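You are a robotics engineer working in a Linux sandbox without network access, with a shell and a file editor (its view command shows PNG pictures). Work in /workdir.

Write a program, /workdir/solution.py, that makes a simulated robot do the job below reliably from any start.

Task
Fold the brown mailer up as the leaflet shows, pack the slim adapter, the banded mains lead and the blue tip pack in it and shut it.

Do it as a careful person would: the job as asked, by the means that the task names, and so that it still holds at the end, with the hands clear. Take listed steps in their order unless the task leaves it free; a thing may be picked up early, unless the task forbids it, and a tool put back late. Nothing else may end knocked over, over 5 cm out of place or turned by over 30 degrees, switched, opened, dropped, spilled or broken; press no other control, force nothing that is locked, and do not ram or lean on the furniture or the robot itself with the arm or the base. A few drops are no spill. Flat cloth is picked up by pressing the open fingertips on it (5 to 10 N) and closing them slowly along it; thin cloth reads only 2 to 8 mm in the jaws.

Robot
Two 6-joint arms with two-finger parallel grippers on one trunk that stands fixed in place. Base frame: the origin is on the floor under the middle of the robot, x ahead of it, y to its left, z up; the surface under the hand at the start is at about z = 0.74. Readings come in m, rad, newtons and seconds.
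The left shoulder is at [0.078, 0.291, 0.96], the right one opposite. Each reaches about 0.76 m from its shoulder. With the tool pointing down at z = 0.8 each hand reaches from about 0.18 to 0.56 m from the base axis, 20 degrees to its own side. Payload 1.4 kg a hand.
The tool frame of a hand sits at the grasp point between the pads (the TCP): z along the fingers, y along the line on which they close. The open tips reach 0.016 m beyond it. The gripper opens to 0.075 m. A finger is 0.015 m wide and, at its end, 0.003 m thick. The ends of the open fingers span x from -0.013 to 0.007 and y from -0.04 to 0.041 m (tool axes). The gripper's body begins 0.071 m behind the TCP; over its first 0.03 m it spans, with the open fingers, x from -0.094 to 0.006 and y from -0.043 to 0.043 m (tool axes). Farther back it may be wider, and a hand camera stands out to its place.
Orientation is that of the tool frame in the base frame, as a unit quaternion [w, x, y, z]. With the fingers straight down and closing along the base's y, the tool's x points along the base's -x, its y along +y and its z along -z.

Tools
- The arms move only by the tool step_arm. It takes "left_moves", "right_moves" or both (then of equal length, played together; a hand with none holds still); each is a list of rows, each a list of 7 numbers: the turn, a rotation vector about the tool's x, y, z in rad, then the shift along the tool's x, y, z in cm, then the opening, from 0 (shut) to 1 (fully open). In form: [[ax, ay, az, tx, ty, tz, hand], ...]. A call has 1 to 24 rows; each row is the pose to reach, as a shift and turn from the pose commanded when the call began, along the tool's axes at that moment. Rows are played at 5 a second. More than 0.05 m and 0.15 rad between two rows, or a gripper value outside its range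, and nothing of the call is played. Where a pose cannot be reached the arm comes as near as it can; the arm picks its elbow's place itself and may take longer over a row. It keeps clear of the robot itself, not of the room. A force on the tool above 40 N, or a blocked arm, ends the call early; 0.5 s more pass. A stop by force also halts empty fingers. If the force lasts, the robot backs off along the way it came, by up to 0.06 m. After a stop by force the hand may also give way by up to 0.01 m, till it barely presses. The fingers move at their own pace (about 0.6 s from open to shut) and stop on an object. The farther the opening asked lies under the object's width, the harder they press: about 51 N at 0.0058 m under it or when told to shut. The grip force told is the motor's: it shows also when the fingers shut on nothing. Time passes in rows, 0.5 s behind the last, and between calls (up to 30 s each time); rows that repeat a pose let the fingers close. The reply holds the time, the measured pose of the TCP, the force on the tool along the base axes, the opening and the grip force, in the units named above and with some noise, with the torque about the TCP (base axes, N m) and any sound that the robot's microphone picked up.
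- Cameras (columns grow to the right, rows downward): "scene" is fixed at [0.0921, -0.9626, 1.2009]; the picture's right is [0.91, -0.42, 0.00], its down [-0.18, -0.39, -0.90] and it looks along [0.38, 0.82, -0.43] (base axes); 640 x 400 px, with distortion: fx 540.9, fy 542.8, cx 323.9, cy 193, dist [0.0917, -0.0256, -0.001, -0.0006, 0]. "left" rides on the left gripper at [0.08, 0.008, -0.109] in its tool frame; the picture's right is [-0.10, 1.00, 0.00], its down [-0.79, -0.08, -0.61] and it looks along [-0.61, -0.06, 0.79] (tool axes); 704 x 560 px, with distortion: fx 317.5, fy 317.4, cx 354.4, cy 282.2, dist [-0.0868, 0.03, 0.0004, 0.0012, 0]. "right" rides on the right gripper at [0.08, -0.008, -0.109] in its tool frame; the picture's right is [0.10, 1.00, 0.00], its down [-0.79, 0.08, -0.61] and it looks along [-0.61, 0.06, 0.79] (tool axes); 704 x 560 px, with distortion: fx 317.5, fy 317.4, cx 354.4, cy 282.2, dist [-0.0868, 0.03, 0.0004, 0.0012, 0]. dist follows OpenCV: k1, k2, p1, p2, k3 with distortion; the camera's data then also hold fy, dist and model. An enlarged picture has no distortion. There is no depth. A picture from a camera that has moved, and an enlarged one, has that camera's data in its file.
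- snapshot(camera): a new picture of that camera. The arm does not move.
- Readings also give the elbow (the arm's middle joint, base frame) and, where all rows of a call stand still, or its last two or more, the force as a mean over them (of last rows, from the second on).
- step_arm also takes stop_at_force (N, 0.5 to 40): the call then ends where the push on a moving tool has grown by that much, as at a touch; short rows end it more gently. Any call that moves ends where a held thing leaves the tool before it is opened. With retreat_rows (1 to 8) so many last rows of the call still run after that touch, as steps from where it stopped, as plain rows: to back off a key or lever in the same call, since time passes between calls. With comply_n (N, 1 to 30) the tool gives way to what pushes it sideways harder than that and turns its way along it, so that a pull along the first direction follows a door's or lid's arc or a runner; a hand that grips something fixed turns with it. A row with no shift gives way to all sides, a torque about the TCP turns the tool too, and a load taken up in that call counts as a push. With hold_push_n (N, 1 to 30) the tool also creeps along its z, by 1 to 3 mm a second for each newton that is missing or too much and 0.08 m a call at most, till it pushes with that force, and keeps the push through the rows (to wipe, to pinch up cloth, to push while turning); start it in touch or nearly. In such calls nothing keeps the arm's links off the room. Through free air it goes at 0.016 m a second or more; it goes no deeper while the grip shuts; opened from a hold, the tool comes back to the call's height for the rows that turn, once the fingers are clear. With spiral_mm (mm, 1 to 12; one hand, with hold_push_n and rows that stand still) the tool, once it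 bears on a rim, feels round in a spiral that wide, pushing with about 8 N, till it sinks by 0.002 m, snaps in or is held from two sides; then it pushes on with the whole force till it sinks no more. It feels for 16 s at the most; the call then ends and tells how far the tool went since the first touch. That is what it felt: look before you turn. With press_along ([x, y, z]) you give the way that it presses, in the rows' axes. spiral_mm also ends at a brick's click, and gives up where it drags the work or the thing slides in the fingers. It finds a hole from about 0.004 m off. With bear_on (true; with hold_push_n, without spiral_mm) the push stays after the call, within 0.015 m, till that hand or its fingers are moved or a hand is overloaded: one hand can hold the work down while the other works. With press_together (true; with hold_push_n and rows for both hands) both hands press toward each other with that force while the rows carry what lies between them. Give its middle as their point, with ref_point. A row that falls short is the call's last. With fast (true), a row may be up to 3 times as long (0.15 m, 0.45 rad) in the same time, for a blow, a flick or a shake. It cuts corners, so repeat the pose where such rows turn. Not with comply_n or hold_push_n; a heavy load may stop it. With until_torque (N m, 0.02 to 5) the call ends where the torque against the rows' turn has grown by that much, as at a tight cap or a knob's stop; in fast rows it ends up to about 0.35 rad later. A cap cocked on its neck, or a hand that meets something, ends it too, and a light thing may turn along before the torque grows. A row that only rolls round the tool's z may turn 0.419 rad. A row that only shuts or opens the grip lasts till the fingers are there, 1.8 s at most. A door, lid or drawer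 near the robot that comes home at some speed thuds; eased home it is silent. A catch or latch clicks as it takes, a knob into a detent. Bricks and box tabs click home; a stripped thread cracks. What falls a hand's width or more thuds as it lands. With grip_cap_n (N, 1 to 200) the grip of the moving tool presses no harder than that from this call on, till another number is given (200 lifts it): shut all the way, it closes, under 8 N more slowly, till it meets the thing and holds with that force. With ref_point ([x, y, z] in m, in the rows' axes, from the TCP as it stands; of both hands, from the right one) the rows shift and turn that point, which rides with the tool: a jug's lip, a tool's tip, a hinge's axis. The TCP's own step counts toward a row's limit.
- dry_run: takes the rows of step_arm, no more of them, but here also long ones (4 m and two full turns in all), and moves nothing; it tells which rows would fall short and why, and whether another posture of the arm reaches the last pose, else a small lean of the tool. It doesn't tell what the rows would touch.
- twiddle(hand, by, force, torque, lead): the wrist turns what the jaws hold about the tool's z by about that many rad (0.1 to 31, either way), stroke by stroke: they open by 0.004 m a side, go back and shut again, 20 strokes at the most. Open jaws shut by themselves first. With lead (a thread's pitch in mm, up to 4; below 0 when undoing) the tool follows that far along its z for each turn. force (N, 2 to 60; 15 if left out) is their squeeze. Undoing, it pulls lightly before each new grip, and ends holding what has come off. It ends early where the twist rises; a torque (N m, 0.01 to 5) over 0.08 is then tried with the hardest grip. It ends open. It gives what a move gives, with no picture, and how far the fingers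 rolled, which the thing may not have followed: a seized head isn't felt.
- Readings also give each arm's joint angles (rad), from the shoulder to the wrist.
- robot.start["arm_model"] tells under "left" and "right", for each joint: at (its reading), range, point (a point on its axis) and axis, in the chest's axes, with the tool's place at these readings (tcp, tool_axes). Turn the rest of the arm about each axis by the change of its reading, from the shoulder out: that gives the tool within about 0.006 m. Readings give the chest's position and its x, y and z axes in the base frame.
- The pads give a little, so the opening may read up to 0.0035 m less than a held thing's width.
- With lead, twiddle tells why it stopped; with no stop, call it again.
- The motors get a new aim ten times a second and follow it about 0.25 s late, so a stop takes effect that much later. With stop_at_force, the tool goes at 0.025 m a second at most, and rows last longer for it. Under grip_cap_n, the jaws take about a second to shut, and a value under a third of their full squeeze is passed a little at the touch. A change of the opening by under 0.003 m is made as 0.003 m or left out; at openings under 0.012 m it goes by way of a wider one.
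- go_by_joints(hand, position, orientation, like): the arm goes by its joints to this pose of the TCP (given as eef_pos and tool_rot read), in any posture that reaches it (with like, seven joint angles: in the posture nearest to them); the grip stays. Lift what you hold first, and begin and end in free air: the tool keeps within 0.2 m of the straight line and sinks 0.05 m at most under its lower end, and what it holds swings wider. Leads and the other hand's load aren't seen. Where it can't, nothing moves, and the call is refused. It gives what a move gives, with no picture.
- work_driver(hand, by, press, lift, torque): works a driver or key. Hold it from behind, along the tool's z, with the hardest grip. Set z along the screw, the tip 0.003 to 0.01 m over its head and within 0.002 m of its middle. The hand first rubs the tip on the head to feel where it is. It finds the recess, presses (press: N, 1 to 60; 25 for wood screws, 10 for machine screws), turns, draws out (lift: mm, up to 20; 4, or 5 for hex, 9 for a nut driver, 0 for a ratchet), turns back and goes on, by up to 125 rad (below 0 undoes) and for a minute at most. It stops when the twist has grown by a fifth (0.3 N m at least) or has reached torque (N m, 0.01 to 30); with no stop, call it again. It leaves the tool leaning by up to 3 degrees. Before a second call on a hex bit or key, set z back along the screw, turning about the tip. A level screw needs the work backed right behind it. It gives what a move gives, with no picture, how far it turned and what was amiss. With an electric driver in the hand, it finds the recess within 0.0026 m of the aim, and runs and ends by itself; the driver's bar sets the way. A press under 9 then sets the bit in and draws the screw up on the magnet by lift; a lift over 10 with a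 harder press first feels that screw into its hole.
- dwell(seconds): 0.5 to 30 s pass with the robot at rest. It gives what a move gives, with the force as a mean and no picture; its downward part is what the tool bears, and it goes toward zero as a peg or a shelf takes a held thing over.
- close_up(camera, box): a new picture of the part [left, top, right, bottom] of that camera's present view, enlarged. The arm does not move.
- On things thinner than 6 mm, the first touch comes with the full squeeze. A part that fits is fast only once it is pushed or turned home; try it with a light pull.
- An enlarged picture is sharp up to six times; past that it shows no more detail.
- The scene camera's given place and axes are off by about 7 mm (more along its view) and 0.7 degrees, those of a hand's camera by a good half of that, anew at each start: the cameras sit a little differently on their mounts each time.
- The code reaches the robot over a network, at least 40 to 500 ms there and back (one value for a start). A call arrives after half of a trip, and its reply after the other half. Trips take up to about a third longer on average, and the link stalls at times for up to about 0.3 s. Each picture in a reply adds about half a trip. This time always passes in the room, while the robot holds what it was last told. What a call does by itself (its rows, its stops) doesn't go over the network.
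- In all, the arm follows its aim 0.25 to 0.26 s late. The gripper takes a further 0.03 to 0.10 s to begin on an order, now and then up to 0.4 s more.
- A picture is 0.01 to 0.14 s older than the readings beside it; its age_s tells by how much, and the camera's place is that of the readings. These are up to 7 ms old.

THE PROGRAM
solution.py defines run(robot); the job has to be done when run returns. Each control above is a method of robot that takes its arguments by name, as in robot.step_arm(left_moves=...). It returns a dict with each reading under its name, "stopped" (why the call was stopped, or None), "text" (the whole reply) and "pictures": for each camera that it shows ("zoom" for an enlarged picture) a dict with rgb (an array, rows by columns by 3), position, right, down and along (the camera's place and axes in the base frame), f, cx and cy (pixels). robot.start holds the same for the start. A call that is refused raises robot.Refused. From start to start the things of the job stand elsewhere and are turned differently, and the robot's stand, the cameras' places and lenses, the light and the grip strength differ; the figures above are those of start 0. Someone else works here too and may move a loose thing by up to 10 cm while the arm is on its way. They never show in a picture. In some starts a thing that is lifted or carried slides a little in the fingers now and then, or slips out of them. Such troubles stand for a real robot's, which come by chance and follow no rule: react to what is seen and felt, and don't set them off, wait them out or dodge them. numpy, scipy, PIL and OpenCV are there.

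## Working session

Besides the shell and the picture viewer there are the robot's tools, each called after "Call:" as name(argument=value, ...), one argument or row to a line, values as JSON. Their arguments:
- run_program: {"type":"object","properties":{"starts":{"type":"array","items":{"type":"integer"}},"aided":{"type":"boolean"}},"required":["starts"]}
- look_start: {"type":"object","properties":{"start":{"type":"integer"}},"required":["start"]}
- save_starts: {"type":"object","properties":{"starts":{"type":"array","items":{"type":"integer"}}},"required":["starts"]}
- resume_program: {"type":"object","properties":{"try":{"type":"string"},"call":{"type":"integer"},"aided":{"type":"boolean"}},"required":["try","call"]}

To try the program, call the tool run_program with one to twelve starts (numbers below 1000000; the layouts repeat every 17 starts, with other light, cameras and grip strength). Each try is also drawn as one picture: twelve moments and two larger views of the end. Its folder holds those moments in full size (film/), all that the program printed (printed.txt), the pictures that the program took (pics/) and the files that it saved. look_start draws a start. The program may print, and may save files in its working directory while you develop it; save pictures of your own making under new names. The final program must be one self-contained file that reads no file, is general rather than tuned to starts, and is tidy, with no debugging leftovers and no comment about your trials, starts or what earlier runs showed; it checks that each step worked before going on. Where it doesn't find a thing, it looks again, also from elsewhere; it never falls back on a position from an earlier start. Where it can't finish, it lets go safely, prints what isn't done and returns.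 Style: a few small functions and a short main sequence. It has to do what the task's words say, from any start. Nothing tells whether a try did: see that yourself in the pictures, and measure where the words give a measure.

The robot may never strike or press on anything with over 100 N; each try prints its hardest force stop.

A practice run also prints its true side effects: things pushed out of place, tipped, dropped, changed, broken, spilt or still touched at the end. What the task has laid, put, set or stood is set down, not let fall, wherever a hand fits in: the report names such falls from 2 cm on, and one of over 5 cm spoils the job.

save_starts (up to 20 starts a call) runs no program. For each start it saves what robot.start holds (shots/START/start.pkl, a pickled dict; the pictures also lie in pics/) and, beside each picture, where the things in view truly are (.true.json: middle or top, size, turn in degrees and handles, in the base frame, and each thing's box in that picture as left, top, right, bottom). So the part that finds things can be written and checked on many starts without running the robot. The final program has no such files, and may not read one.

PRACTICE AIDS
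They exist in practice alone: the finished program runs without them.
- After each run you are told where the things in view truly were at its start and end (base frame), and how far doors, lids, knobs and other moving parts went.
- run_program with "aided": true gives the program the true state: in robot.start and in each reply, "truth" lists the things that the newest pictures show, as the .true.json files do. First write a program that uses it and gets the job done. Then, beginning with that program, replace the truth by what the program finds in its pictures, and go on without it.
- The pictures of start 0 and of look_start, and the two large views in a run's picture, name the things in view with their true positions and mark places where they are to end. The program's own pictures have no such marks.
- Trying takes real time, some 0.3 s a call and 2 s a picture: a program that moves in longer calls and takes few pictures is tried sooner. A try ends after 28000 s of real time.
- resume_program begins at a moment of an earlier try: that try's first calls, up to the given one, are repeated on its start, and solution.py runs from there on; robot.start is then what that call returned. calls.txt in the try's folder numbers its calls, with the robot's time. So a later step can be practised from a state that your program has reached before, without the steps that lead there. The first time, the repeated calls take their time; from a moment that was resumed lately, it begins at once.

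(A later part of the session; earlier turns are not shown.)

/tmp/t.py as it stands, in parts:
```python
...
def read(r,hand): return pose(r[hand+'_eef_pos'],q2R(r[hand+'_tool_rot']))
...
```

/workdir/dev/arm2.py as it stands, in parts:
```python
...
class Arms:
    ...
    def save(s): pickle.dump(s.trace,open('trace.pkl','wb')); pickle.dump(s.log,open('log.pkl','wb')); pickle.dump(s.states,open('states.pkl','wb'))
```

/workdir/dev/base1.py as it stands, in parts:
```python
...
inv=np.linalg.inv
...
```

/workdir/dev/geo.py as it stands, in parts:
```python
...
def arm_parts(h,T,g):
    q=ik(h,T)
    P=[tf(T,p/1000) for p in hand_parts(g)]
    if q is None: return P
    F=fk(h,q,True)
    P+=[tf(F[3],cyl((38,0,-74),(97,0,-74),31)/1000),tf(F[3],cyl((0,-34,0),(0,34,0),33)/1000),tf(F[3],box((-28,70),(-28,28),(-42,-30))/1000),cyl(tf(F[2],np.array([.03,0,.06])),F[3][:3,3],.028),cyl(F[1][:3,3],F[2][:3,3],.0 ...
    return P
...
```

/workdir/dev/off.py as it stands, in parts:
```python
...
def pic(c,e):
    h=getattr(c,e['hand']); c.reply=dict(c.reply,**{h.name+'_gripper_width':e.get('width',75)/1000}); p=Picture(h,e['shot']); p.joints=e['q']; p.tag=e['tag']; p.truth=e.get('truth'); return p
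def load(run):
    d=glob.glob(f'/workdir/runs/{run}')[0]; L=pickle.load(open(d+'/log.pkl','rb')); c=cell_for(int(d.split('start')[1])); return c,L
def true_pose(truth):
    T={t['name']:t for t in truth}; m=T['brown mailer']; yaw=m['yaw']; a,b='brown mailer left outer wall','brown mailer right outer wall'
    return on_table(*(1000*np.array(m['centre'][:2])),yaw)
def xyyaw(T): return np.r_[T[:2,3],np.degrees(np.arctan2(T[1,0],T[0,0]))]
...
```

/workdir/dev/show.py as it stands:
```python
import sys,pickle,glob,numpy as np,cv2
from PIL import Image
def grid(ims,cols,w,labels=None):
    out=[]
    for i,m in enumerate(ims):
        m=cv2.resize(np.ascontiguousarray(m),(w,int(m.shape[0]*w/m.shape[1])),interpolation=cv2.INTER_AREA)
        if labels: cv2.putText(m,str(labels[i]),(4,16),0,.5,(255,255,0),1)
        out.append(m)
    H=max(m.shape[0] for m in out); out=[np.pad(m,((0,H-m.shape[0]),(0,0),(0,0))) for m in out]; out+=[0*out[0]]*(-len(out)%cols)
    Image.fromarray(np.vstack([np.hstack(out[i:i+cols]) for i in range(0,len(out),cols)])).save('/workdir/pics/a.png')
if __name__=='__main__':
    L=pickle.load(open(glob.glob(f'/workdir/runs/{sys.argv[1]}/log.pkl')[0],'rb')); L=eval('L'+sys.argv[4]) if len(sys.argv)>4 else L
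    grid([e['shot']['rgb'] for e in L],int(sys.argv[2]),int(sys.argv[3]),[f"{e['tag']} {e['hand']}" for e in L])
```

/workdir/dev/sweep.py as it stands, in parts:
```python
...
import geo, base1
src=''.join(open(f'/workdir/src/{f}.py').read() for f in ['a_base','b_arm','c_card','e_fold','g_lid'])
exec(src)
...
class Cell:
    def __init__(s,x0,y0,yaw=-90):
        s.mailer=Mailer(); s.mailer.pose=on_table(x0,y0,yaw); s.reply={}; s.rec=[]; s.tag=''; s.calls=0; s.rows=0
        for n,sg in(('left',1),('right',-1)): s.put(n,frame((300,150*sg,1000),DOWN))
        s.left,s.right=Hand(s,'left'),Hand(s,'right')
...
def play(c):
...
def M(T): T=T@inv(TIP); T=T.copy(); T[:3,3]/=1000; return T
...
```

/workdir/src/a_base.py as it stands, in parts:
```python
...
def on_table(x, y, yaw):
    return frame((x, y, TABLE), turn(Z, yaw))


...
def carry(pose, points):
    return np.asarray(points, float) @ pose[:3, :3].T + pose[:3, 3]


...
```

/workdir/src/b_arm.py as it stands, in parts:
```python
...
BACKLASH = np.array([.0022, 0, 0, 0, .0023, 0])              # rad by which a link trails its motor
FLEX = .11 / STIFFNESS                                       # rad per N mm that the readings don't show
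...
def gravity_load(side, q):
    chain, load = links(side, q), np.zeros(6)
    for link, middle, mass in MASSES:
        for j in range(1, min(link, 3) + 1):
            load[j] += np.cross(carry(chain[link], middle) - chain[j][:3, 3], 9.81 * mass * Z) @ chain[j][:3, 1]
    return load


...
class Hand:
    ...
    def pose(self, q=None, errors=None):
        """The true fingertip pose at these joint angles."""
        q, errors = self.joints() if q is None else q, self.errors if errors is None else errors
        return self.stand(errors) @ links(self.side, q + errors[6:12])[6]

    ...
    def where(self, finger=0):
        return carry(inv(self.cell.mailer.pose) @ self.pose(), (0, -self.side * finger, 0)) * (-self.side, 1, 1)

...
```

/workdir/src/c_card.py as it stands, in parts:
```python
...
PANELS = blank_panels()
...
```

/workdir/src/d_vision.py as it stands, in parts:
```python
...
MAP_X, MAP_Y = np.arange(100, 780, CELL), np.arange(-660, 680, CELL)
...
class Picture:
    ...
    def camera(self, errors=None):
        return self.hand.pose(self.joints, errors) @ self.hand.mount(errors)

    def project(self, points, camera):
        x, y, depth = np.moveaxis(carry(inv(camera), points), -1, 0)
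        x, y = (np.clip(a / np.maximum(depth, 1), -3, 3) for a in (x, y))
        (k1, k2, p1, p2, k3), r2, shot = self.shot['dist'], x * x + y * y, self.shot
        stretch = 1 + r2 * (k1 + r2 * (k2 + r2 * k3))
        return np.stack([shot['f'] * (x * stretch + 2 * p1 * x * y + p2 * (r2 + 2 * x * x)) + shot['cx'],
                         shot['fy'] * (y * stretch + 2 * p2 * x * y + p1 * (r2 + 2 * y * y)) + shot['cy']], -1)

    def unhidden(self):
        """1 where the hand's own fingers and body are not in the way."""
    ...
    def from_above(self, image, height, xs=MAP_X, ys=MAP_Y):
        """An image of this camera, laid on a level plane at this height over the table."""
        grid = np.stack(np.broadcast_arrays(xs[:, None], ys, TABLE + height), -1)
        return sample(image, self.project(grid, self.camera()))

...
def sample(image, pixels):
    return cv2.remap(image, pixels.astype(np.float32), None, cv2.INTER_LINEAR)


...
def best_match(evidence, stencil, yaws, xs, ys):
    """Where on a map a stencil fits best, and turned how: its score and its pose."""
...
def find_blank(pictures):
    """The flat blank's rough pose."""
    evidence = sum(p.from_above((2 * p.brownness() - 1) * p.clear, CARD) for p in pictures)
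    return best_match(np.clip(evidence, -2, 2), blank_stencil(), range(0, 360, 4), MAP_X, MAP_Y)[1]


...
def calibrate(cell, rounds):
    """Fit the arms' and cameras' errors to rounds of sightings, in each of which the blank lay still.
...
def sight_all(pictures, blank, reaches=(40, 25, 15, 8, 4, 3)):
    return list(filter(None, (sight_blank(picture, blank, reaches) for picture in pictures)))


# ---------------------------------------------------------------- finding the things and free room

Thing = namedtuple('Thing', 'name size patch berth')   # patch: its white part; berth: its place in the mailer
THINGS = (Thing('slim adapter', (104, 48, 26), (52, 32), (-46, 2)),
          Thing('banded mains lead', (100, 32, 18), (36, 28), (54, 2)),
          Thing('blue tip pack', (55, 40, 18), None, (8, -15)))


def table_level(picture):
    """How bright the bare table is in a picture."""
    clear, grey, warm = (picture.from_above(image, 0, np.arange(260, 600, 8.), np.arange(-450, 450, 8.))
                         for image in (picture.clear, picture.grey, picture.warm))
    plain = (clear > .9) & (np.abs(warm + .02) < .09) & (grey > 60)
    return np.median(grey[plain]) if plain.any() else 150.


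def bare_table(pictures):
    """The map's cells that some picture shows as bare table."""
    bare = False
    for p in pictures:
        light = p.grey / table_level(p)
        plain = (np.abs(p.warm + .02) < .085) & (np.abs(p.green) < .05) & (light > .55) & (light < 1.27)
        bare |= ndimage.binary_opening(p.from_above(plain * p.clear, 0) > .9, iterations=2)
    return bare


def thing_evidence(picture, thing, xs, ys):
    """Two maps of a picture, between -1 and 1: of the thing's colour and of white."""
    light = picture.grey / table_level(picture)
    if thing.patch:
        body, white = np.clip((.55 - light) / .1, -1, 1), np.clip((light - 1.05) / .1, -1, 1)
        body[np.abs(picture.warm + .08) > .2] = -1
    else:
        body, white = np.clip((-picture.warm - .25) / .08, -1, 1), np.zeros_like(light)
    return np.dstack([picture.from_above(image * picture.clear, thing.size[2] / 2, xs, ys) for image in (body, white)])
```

View /workdir/pics/a.png

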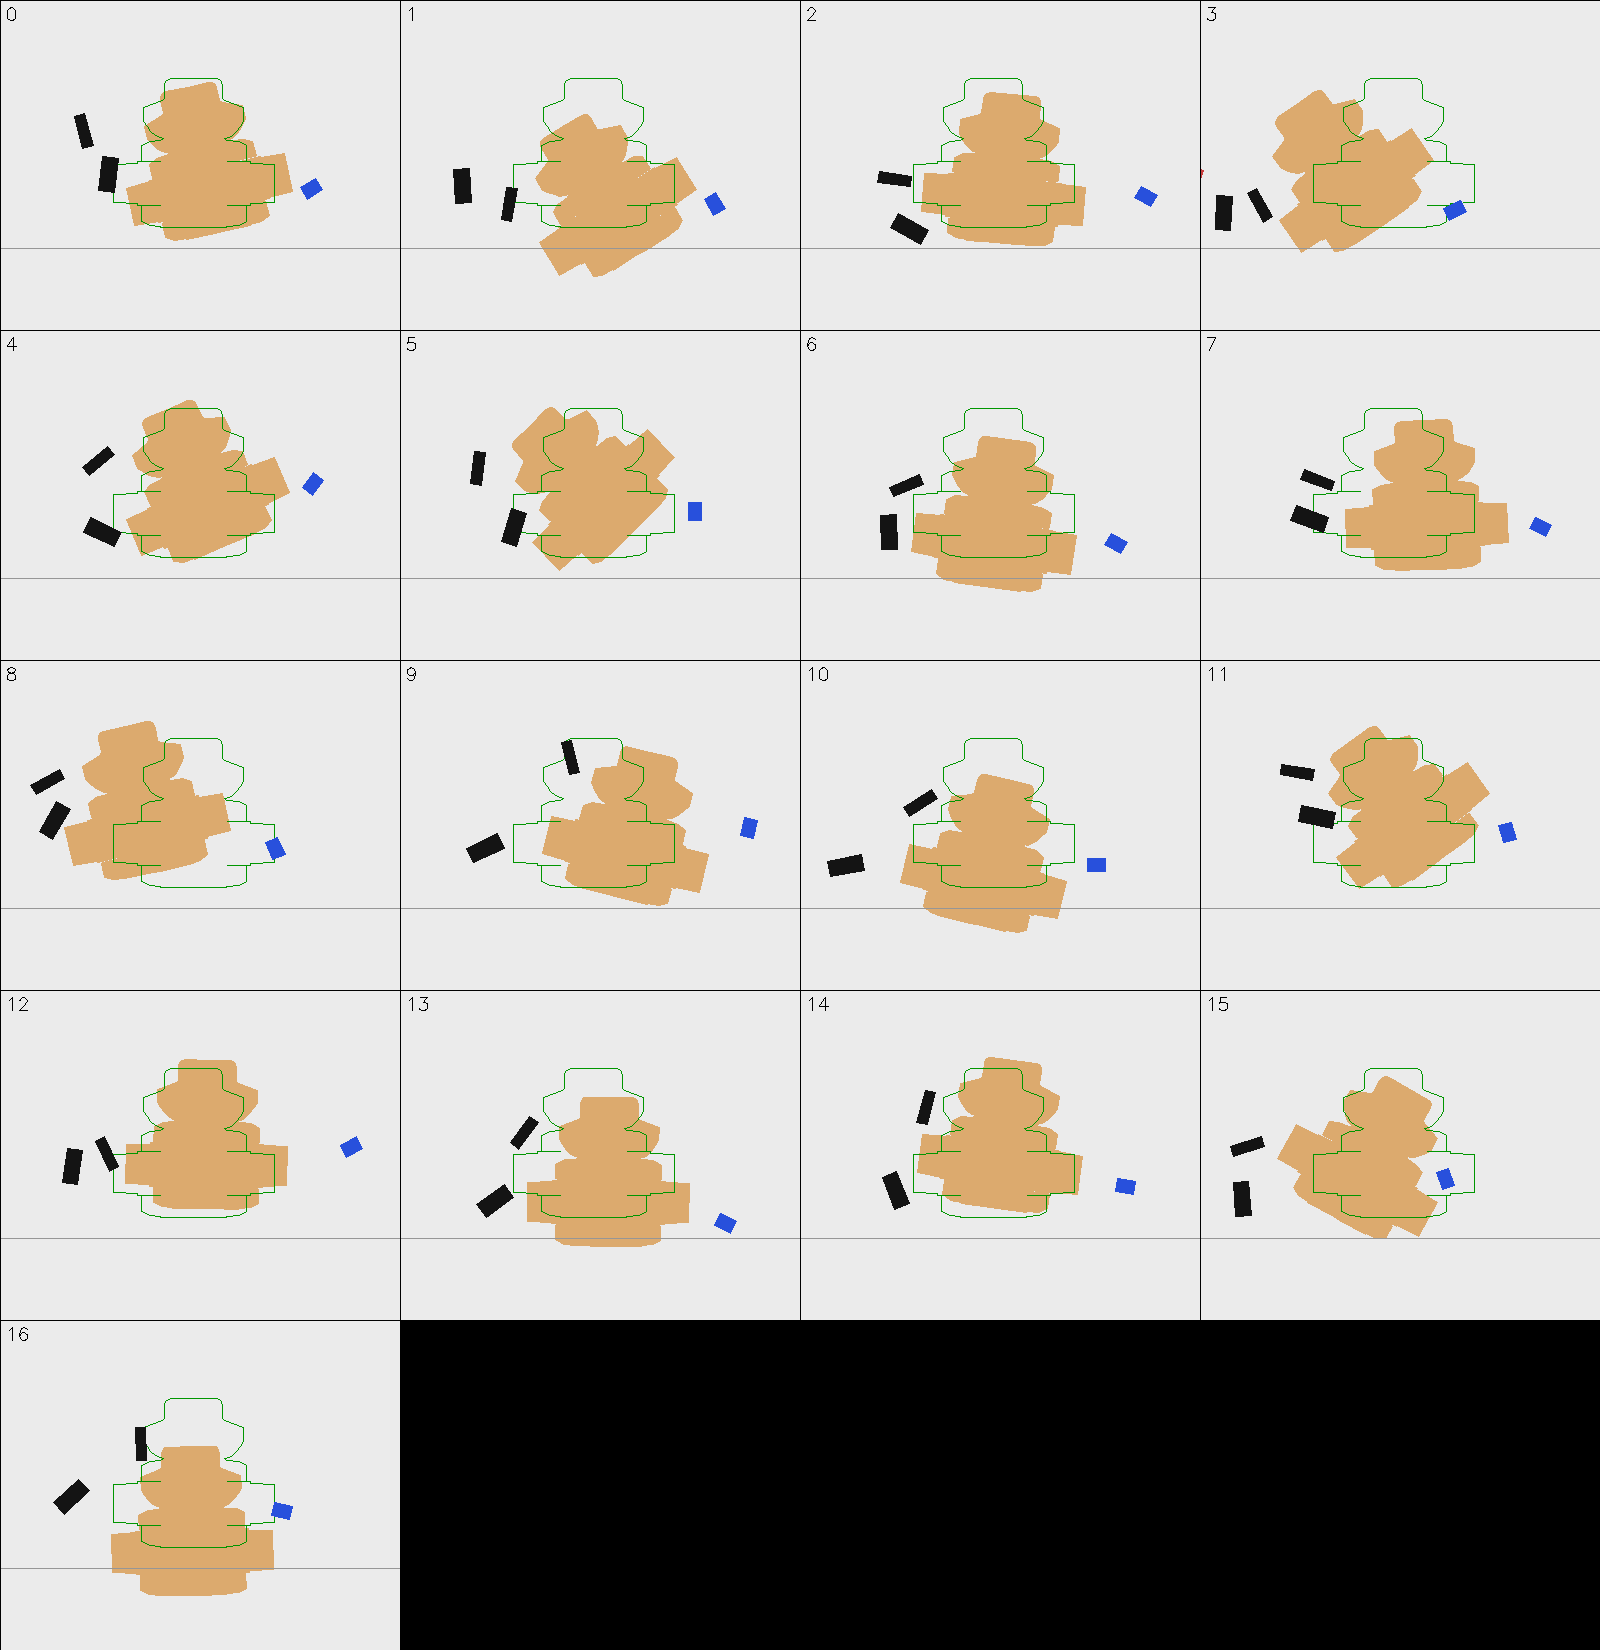

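```bash
cd /workdir/dev; df -h /workdir | tail -1; du -sh ../runs; ls ../runs/077_start3 ../runs/077_start3/pics | head -30; cat > t15.py <<'E'
from off import *
ims=[]
for run in ['077_start3','077_start8','077_start10','077_start15']:
    c,L=load(run); P=[pic(c,e) for e in L][:10]
    for p,e in zip(P,L): p.joints=p.joints-FLEX*gravity_load(p.hand.side,p.joints)-(BACKLASH*e['order']['travel'] if 'order' in e else 0)
    S=sight_all(P,find_blank(P)); calibrate(c,[S])
    T={t['name']:t for e in L for t in e['truth']}
    for th in THINGS:
        t=T[th.name]; F=on_table(*(1000*np.array(t['centre'][:2])),t['yaw'])
        for p in [p for p in P if p.hand.side*F[1,3]>0 and p.tag in(1,2)]:
            g=np.stack(np.broadcast_arrays(np.arange(-80,80,.5)[:,None],np.arange(-70,70,.5),th.size[2]),-1)
            ims.append(sample(p.shot['rgb'],p.project(carry(F,g),p.camera()))[::-1,::-1])
grid(ims,6,260)
E
python3 t15.py
```

```text
/dev/vda        252G  2.2G   79G   3% /
771M	../runs
../runs/077_start3:
calls.txt
film
film.png
log.pkl
pics
printed.txt
solution.py

../runs/077_start3/pics:
000_left.json
000_left.png
000_right.json
000_right.png
000_scene.json
000_scene.png
004_left.json
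004_left.png
005_right.json
005_right.png
008_left.json
008_left.png
009_right.json
009_right.png
012_left.json
012_left.png
013_right.json
013_right.png
015_left.json
015_left.png
```

View /workdir/pics/a.png

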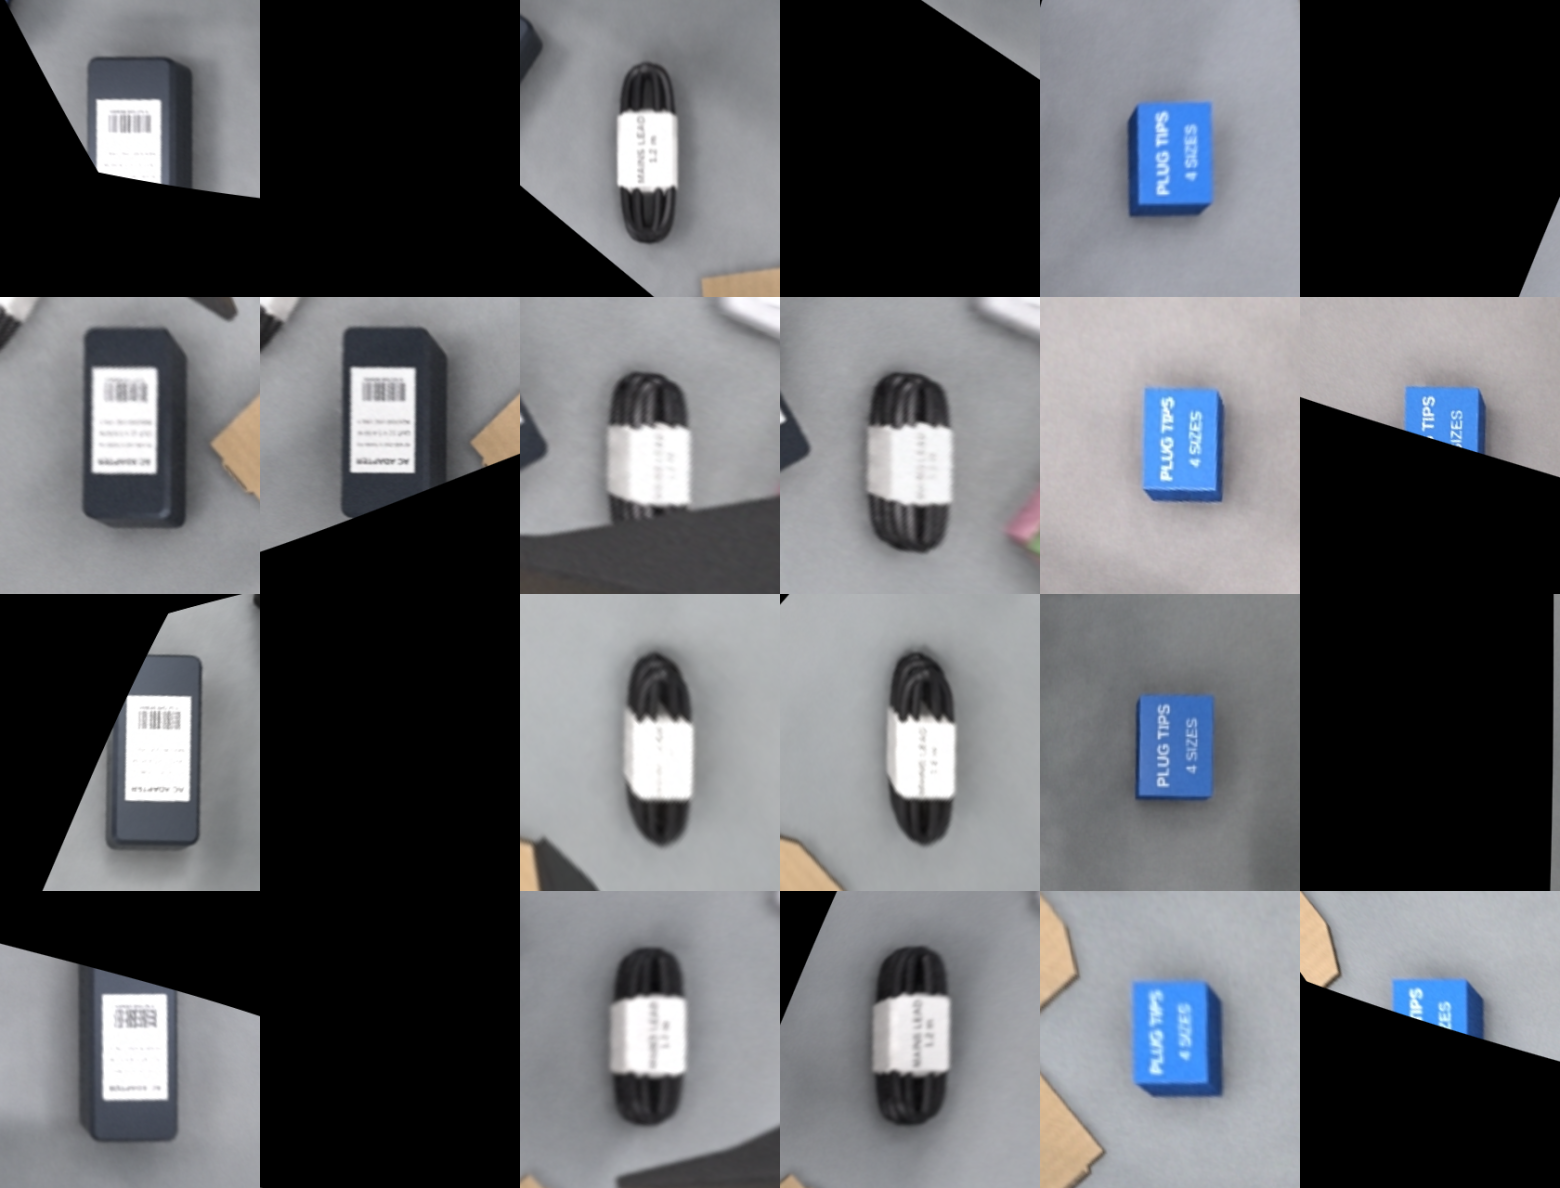

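```bash
cd /workdir; python3 - <<'E'
s=open('src/d_vision.py').read()
i=s.index('# ---------------------------------------------------------------- finding the things and free room')
s=s[:i]+'''# ---------------------------------------------------------------- finding the things and free room

Thing = namedtuple('Thing', 'name size patch berth')   # patch: its white part; berth: its place in the mailer
THINGS = (Thing('slim adapter', (104, 48, 26), (56, 35), (-46, 2)),
          Thing('banded mains lead', (100, 32, 18), (42, 32), (54, 2)),
          Thing('blue tip pack', (55, 40, 18), (0, 0), (8, -15)))


def table_level(picture):
    """How bright the bare table is in a picture."""
    clear, grey, warm = (picture.from_above(image, 0, np.arange(260, 600, 8.), np.arange(-450, 450, 8.))
                         for image in (picture.clear, picture.grey, picture.warm))
    plain = (clear > .9) & (np.abs(warm + .02) < .09) & (grey > 60)
    return np.median(grey[plain]) if plain.any() else 150.


def bare_table(pictures):
    """The map's cells that most pictures show as bare table."""
    votes = 0
    for p in pictures:
        light = p.grey / table_level(p)
        plain = (np.abs(p.warm + .02) < .085) & (np.abs(p.green) < .05) & (light > .55) & (light < 1.27)
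        votes += p.from_above((2 * plain - 1) * p.clear, 0)
    return votes > 0


def thing_evidence(picture, thing, xs, ys):
    """Two maps of a picture, between -1 and 1: of the thing's own colour and of white."""
    light = picture.grey / table_level(picture)
    if any(thing.patch):
        body = np.minimum((.6 - light) / .08, (.25 - np.abs(picture.warm + .1)) / .03)
    else:
        body = (-picture.warm - .25) / .08
    white = np.minimum((light - 1.15) / .08, (.1 - picture.warm) / .03)
    return np.dstack([picture.from_above(np.clip(image, -1, 1) * picture.clear, share * thing.size[2], xs, ys)
                      for image, share in ((body, .5), (white, 1))])


def thing_stencil(thing, step):
    """What those two maps should show round the thing's middle; a perfect match scores 1."""
    half = int(thing.size[0] / step)
    along, across = np.abs(np.mgrid[-half:half + 1, -half:half + 1]) * 2 * step

    def within(length, width, *_):
        return np.clip((length - along) / step / 2 + .5, 0, 1) * np.clip((width - across) / step / 2 + .5, 0, 1)

    body, patch = within(*thing.size), within(*thing.patch) * any(thing.patch)
    dark, belt = body - patch, within(*np.add(thing.size, 36)) - body
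    stencil = np.dstack([dark / dark.sum() - belt / belt.sum(), patch / dark.sum() - belt * patch.max() / belt.sum() / 2])
    return cv2.GaussianBlur((stencil / np.abs(stencil).sum()).astype(np.float32), (0, 0), 2.5 / step)


def find_thing(pictures, thing, xs=MAP_X, ys=MAP_Y, yaws=range(0, 180, 6)):
    """The place on a map that looks most like the thing: how much so, and the thing's pose there."""
    seen = sum(p.from_above(p.clear, thing.size[2] / 2, xs, ys) for p in pictures)
    evidence = sum(thing_evidence(p, thing, xs, ys) for p in pictures) / np.maximum(seen, 1)[..., None]
    return best_match(evidence, thing_stencil(thing, xs[1] - xs[0]), yaws, xs, ys)
'''
open('src/d_vision.py','w').write(s)
E
cd dev; cat > t15.py <<'E'
from off import *
ims=[]
for run in ['077_start3','077_start8','077_start10','077_start15']:
    c,L=load(run); P=[pic(c,e) for e in L][:10]
    for p,e in zip(P,L): p.joints=p.joints-FLEX*gravity_load(p.hand.side,p.joints)-(BACKLASH*e['order']['travel'] if 'order' in e else 0)
    S=sight_all(P,find_blank(P)); calibrate(c,[S])
    for p in P: p.clear=p.unhidden()
    T={t['name']:t for e in L for t in e['truth']}; G=c.mailer.pose@inv(true_pose(L[0]['truth']))
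    F={th:G@on_table(*(1000*np.array(T[th.name]['centre'][:2])),T[th.name]['yaw']) for th in THINGS}
    for th in THINGS:
        t=time.time(); s,Q=find_thing(P,th); t=time.time()-t; d=xyyaw(inv(F[th])@Q); d[2]=(d[2]+90)%180-90
        oth=[round(find_thing(P,th,F[o][0,3]+np.arange(-100,100,4.),F[o][1,3]+np.arange(-100,100,4.))[0],2) for o in THINGS]
        print(run,th.name,round(s,2),d,oth,round(t,2))
    b=bare_table(P); rgb=np.nanmedian([np.where(p.from_above(p.clear,0)[...,None]>.9,p.from_above(p.shot['rgb'],0),np.nan) for p in P],0)
    rgb=np.nan_to_num(rgb).astype(np.uint8); r2=rgb.copy(); r2[b]=(0,160,0); ims+=[r2[::-1,::-1]]
grid(ims,2,800)
E
python3 t15.py 2>&1 | grep -v -i warn
```

```text
  b=bare_table(P); rgb=np.nanmedian([np.where(p.from_above(p.clear,0)[...,None]>.9,p.from_above(p.shot['rgb'],0),np.nan) for p in P],0)
077_start3 slim adapter 0.49 [-0.45  0.3   2.68] [np.float32(0.49), np.float32(0.47), np.float32(0.06)] 0.36
077_start3 banded mains lead 0.71 [ 0.56  1.05 -0.32] [np.float32(0.44), np.float32(0.71), np.float32(0.08)] 0.36
077_start3 blue tip pack 0.76 [ 0.4   0.2  -3.32] [np.float32(0.17), np.float32(0.17), np.float32(0.76)] 0.31
077_start8 slim adapter 0.55 [2.75 0.19 6.25] [np.float32(0.55), np.float32(0.49), np.float32(0.03)] 0.36
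077_start8 banded mains lead 0.7 [-0.19  3.12  0.25] [np.float32(0.42), np.float32(0.69), np.float32(0.03)] 0.38
077_start8 blue tip pack 0.72 [-1.11  4.16 -4.75] [np.float32(0.0), np.float32(0.0), np.float32(0.72)] 0.32
077_start10 slim adapter 0.67 [ 4.21 -0.84  1.99] [np.float32(0.68), np.float32(0.52), np.float32(0.1)] 0.37
077_start10 banded mains lead 0.73 [ 2.36  0.84 -2.01] [np.float32(0.52), np.float32(0.73), np.float32(0.12)] 0.36
077_start10 blue tip pack 0.83 [0.19 0.74 1.99] [np.float32(0.17), np.float32(0.0), np.float32(0.83)] 0.31
077_start15 slim adapter 0.66 [-1.04 -1.46 -4.2 ] [np.float32(0.64), np.float32(0.51), np.float32(0.02)] 0.36
077_start15 banded mains lead 0.68 [ 1.59  1.71 -0.2 ] [np.float32(0.49), np.float32(0.69), np.float32(0.02)] 0.36
077_start15 blue tip pack 0.73 [-2.67 -0.86 -1.2 ] [np.float32(0.17), np.float32(0.0), np.float32(0.74)] 0.33
```

View /workdir/pics/a.png

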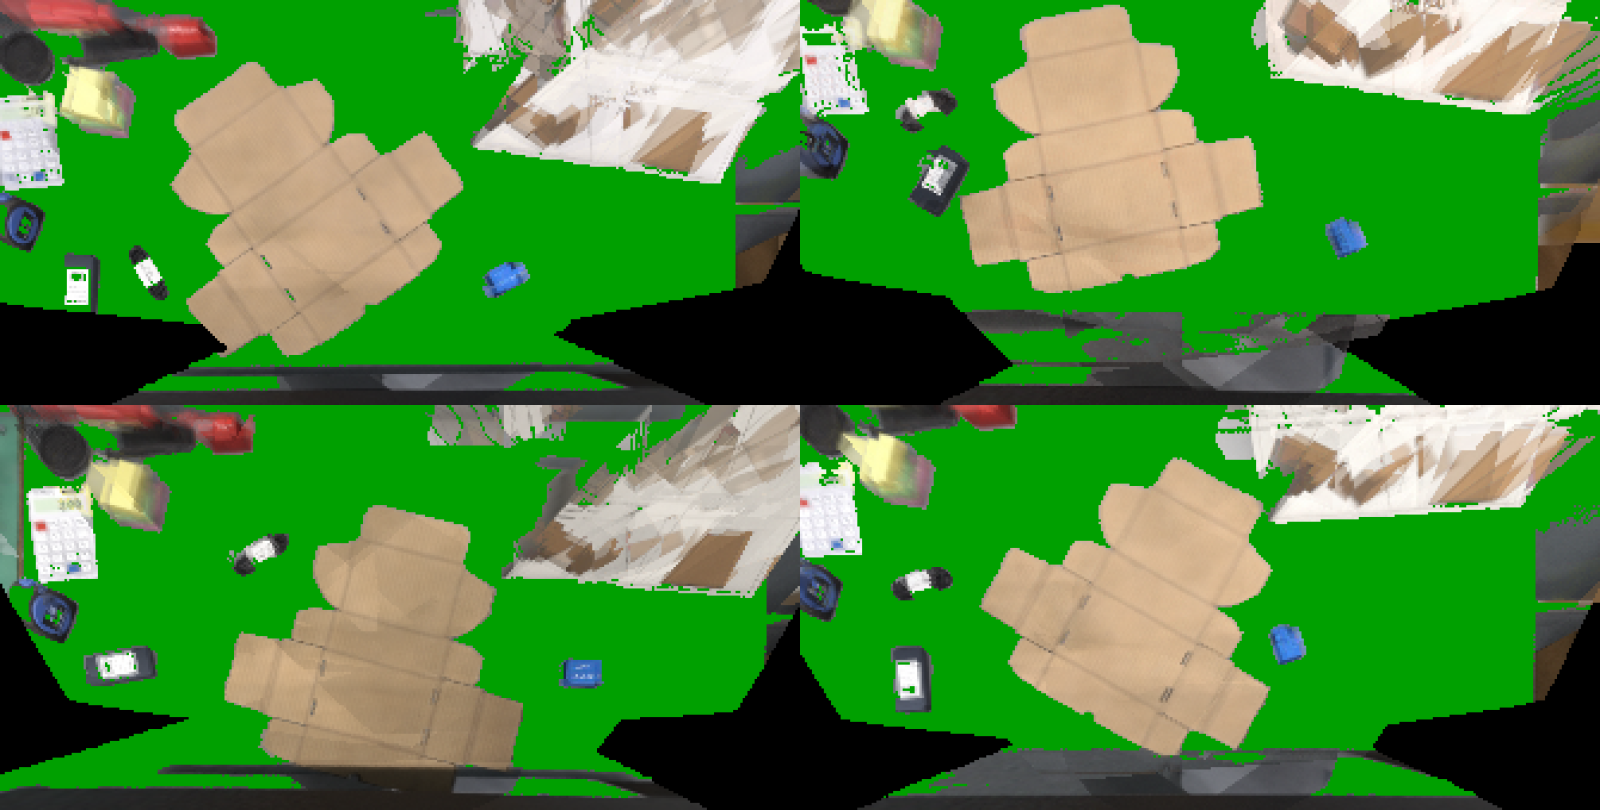

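```bash
cd /workdir/dev; cat geo.py | head -70; cat > t16.py <<'E'
from sweep import *
from PIL import Image
c=Cell(375,30); play(c); H=np.full((900,1000),400.)
Bi=inv(c.mailer.pose)
for tag,d in c.rec:
    for h,(T,g) in d.items():
        for part in geo.arm_parts(h,M(T),g/75):
            P=carry(Bi,1000*np.array(part))
            for lev in (120,80,40):
                lo,hi=P[P[:,2]<lev],P[P[:,2]>=lev]
                if not len(lo): continue
                Q=[*lo]+[a+(b-a)*(lev-a[2])/(b[2]-a[2]) for a in lo for b in hi]
                m=np.zeros(H.shape,np.uint8); Q=np.array(Q); cv2.fillConvexPoly(m,cv2.convexHull(np.c_[500+Q[:,0],500-Q[:,1]].astype(np.int32)),1); H[(m>0)&(H>lev)]=lev
im=np.dstack([np.where(H<400,H*1.8,255)]*3).astype(np.uint8)
for p in PANELS.values(): cv2.polylines(im,[np.array([(500+x,500-y) for x,y in p.corners],np.int32)],True,(255,0,0))
for k in range(0,1000,50): cv2.line(im,(k,0),(k,899),(0,160,255) if k%100 else (0,0,255)); cv2.line(im,(0,k),(999,k),(0,160,255) if k%100 else (0,0,255))
Image.fromarray(im[150:800]).save('../pics/a.png')
E
python3 t16.py
```

```text
from base1 import *
from scipy.spatial import ConvexHull, cKDTree
def box(x,y,z): return np.array([[a,b,c] for a in x for b in y for c in z],float)
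def cyl(a,b,r,n=12):
    a=np.array(a,float);b=np.array(b,float); d=(b-a)/np.linalg.norm(b-a); u=np.cross(d,[.3,.5,.8]); u/=np.linalg.norm(u); v=np.cross(d,u)
    c=[r*(np.cos(t)*u+np.sin(t)*v) for t in np.arange(n)*2*np.pi/n]; return np.vstack([a+c,b+c])
def finger(s,w):
    def sl(z,x0,t): return [[6.5,0,z],[6.5,t,z],[x0,0,z],[x0,min(t,4),z],[max(x0,-20),t,z]]
    L=[sl(15,-6,2),sl(-13,-30,6.5),sl(-37,-50,15),sl(-55,-80,22),sl(-58,-97,22),sl(-72,-97,23)]
    return [np.array(a+b,float)*[1,s,1]+[0,s*w,0] for a,b in zip(L[:-1],L[1:])]
def hand_parts(g):
    w=37.5*g
    return finger(1,w)+finger(-1,w)+[box((-94,6),(-43,43),(-101,-71)),cyl((-44,0,-100),(-44,0,-197),29),box((-90,-70),(-14,14),(-130,-100)),box((78,102),(-13,13),(-132,-108)),cyl((-20,0,-135),(85,0,-120),6,6)]
def tf(T,P): return P@T[:3,:3].T+T[:3,3]
def arm_parts(h,T,g):
    q=ik(h,T)
    P=[tf(T,p/1000) for p in hand_parts(g)]
    if q is None: return P
    F=fk(h,q,True)
    P+=[tf(F[3],cyl((38,0,-74),(97,0,-74),31)/1000),tf(F[3],cyl((0,-34,0),(0,34,0),33)/1000),tf(F[3],box((-28,70),(-28,28),(-42,-30))/1000),cyl(tf(F[2],np.array([.03,0,.06])),F[3][:3,3],.028),cyl(F[1][:3,3],F[2][:3,3],.035)]
    return P
def cloud(parts,d=.005):
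    out=[]
    for P in parts:
        H=ConvexHull(P,qhull_options='QJ')
        for a,b,c in P[H.simplices]:
            n=int(max(np.linalg.norm(b-a),np.linalg.norm(c-a),np.linalg.norm(c-b))/d)+1
            i,j=np.meshgrid(np.arange(n+1),np.arange(n+1)); k=i+j<=n
            out.append(a+i[k,None]/n*(b-a)+j[k,None]/n*(c-a))
    X=np.vstack(out); _,i=np.unique(np.round(X/d*1.5),axis=0,return_index=True); return X[i]
def gjk(P,Q):
    """distance of two convex hulls (Gilbert / Frank-Wolfe with line search)"""
    x=P.mean(0)-Q.mean(0); lo=0
    for _ in range(60):
        s=P[np.argmin(P@x)]-Q[np.argmax(Q@x)]; n=np.linalg.norm(x)
        if n<1e-4: return 0.
        lo=max(lo,s@x/n)
        if n-lo<3e-4: break
        d=s-x; x=x+np.clip(-(x@d)/(d@d),0,1)*d
    return max(lo,n-.002) if lo>0 else max(0,n-.002)
def gap(PA,PB):
    c=[]
    for i,P in enumerate(PA):
        for j,Q in enumerate(PB):
            c.append((np.linalg.norm(np.maximum(0,np.maximum(P.min(0)-Q.max(0),Q.min(0)-P.max(0)))),i,j))
    best=(9,0,0)
    for b,i,j in sorted(c):
        if b>=best[0]: break
        best=min(best,(gjk(PA[i],PB[j]),i,j))
    return best
NAMES=['f+']*5+['f-']*5+['body','motor','box','cam','boom','j5','j4','brk','fore','upper']
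PLATE=[box((-.2,.187),(-.42,.42),(.78,.86))]
PAN={'base':(None,None,[(-103,-64),(103,-64),(103,64),(-103,64)]),
 'F':('base',((0,-64),(-1,0)),[(-100,-64),(100,-64),(100,-132),(-100,-132)]),
 'B':('base',((0,64),(1,0)),[(-100,64),(100,64),(100,132),(-100,132)]),
 'lid':('B',((0,132),(1,0)),[(-92,132),(92,132),(92,256),(-92,256)]),
 'tuck':('lid',((0,256),(1,0)),[(-88,256),(88,256),(88,297),(85,309),(78,316),(67,318.5),(-67,318.5),(-78,316),(-85,309),(-88,297)])}
for n,s in(('R',1),('L',-1)):
    m=lambda P:[(s*x,y) for x,y in P]
    ear=[(100,67.5),(156,67.5),(160,71),(160,114),(135,127.5),(100,130)]
    PAN[n+'F']=('F',((100*s,0),(0,-s)),m([(x,-y) for x,y in ear])); PAN[n+'B']=('B',((100*s,0),(0,-s)),m(ear))
    PAN[n+'out']=('base',((103.2*s,0),(0,-s)),m([(103.2,-65.5),(171.3,-65.5),(171.3,65.5),(103.2,65.5)]))
    PAN[n+'top']=(n+'out',((171.3*s,0),(0,-s)),m([(171.3,-61.5),(178.2,-61.3),(178.2,61.3),(171.3,61.5)]))
    PAN[n+'in']=(n+'top',((178.2*s,0),(0,-s)),m([(178.2,-61.3),(244.3,-58.5),(244.3,58.5),(178.2,61.3)]))
    PAN[n+'wing']=('lid',((91.9*s,0),(0,-s)),m([(92,136),(105,138),(117,145),(130,157),(142,173),(151.5,188),(151.5,229),(92,250)]))
def panel_T(ang):
    T={}
    for n,(par,hg,_) in PAN.items():
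        if par is None: T[n]=np.eye(4); continue
        o=pose([hg[0][0]/1000,hg[0][1]/1000,.0015]); T[n]=T[par]@o@pose(R=rv(np.radians(ang.get(n,0))*np.array([*hg[1],0.])))@inv(o)Traceback (most recent call last):
  File "/workdir/dev/t16.py", line 3, in <module>
    c=Cell(375,30); play(c); H=np.full((900,1000),400.)
  File "/workdir/dev/sweep.py", line 11, in __init__
    s.left,s.right=Hand(s,'left'),Hand(s,'right')
                   ~~~~^^^^^^^^^^
  File "<string>", line 158, in __init__
KeyError: 'pictures'
```

View /workdir/pics/a.png

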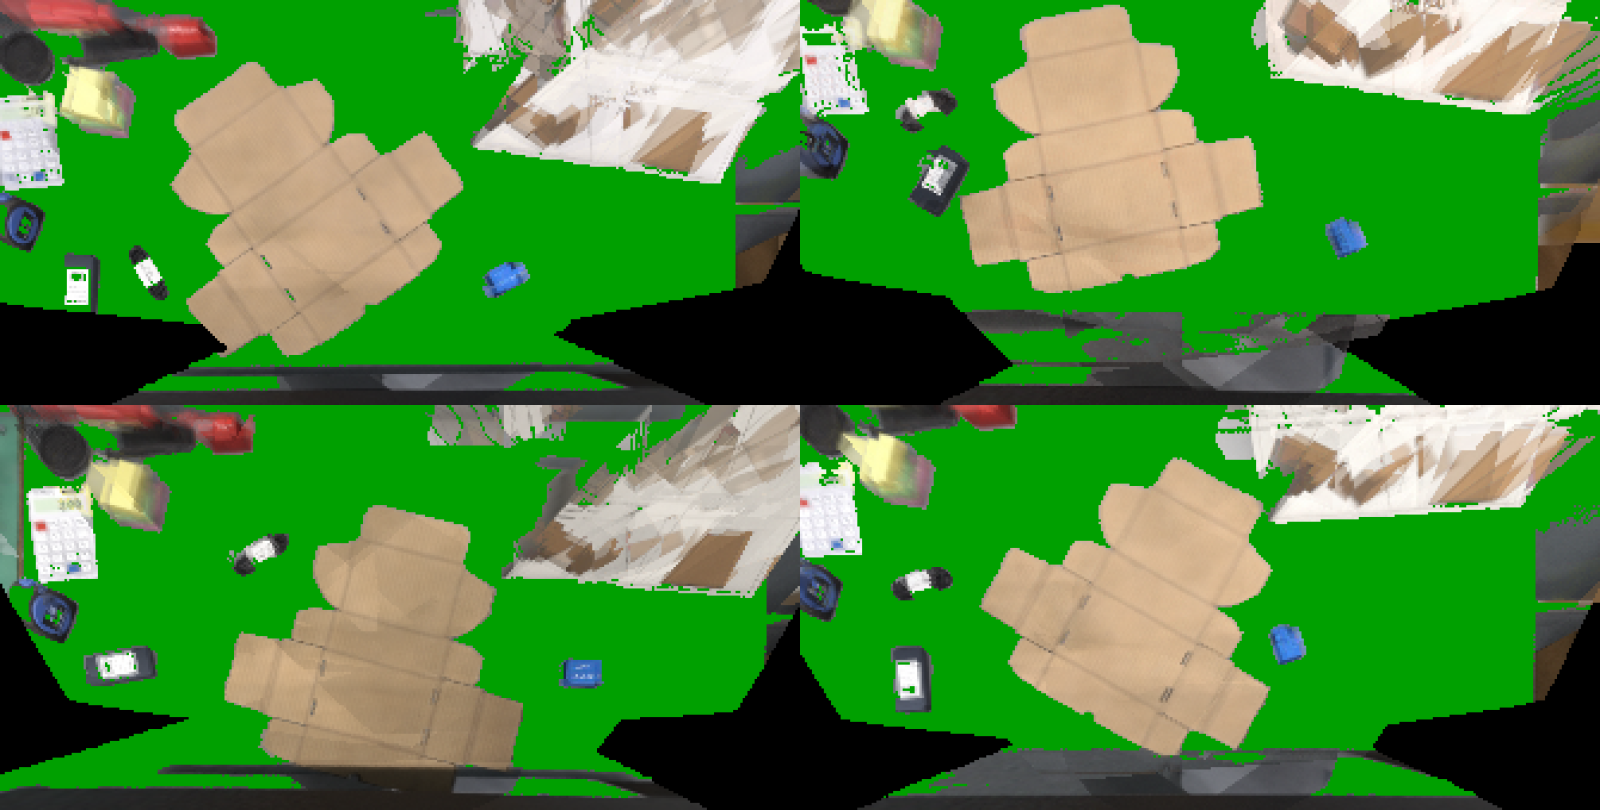

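```bash
cd /workdir; git init -q 2>/dev/null; mv src/g_lid.py src/i_lid.py; mv src/e_fold.py src/h_fold.py; cd dev; sed -i "s/'e_fold','g_lid'/'h_fold','i_lid'/; s/s.reply={}; s.rec/s.reply={'pictures':{n:dict(right=X,down=Y,along=Z,position=X) for n in ('left','right')}}; s.rec/" sweep.py; python3 t16.py; cd ..; printf 'runs\nshots\npics\nstart0\n*.pkl\n__pycache__\n' > .gitignore; git add -A >/dev/null 2>&1; git commit -qm "parts" 2>&1 | tail -1
```

```text
bash: line 220: git: command not found
```

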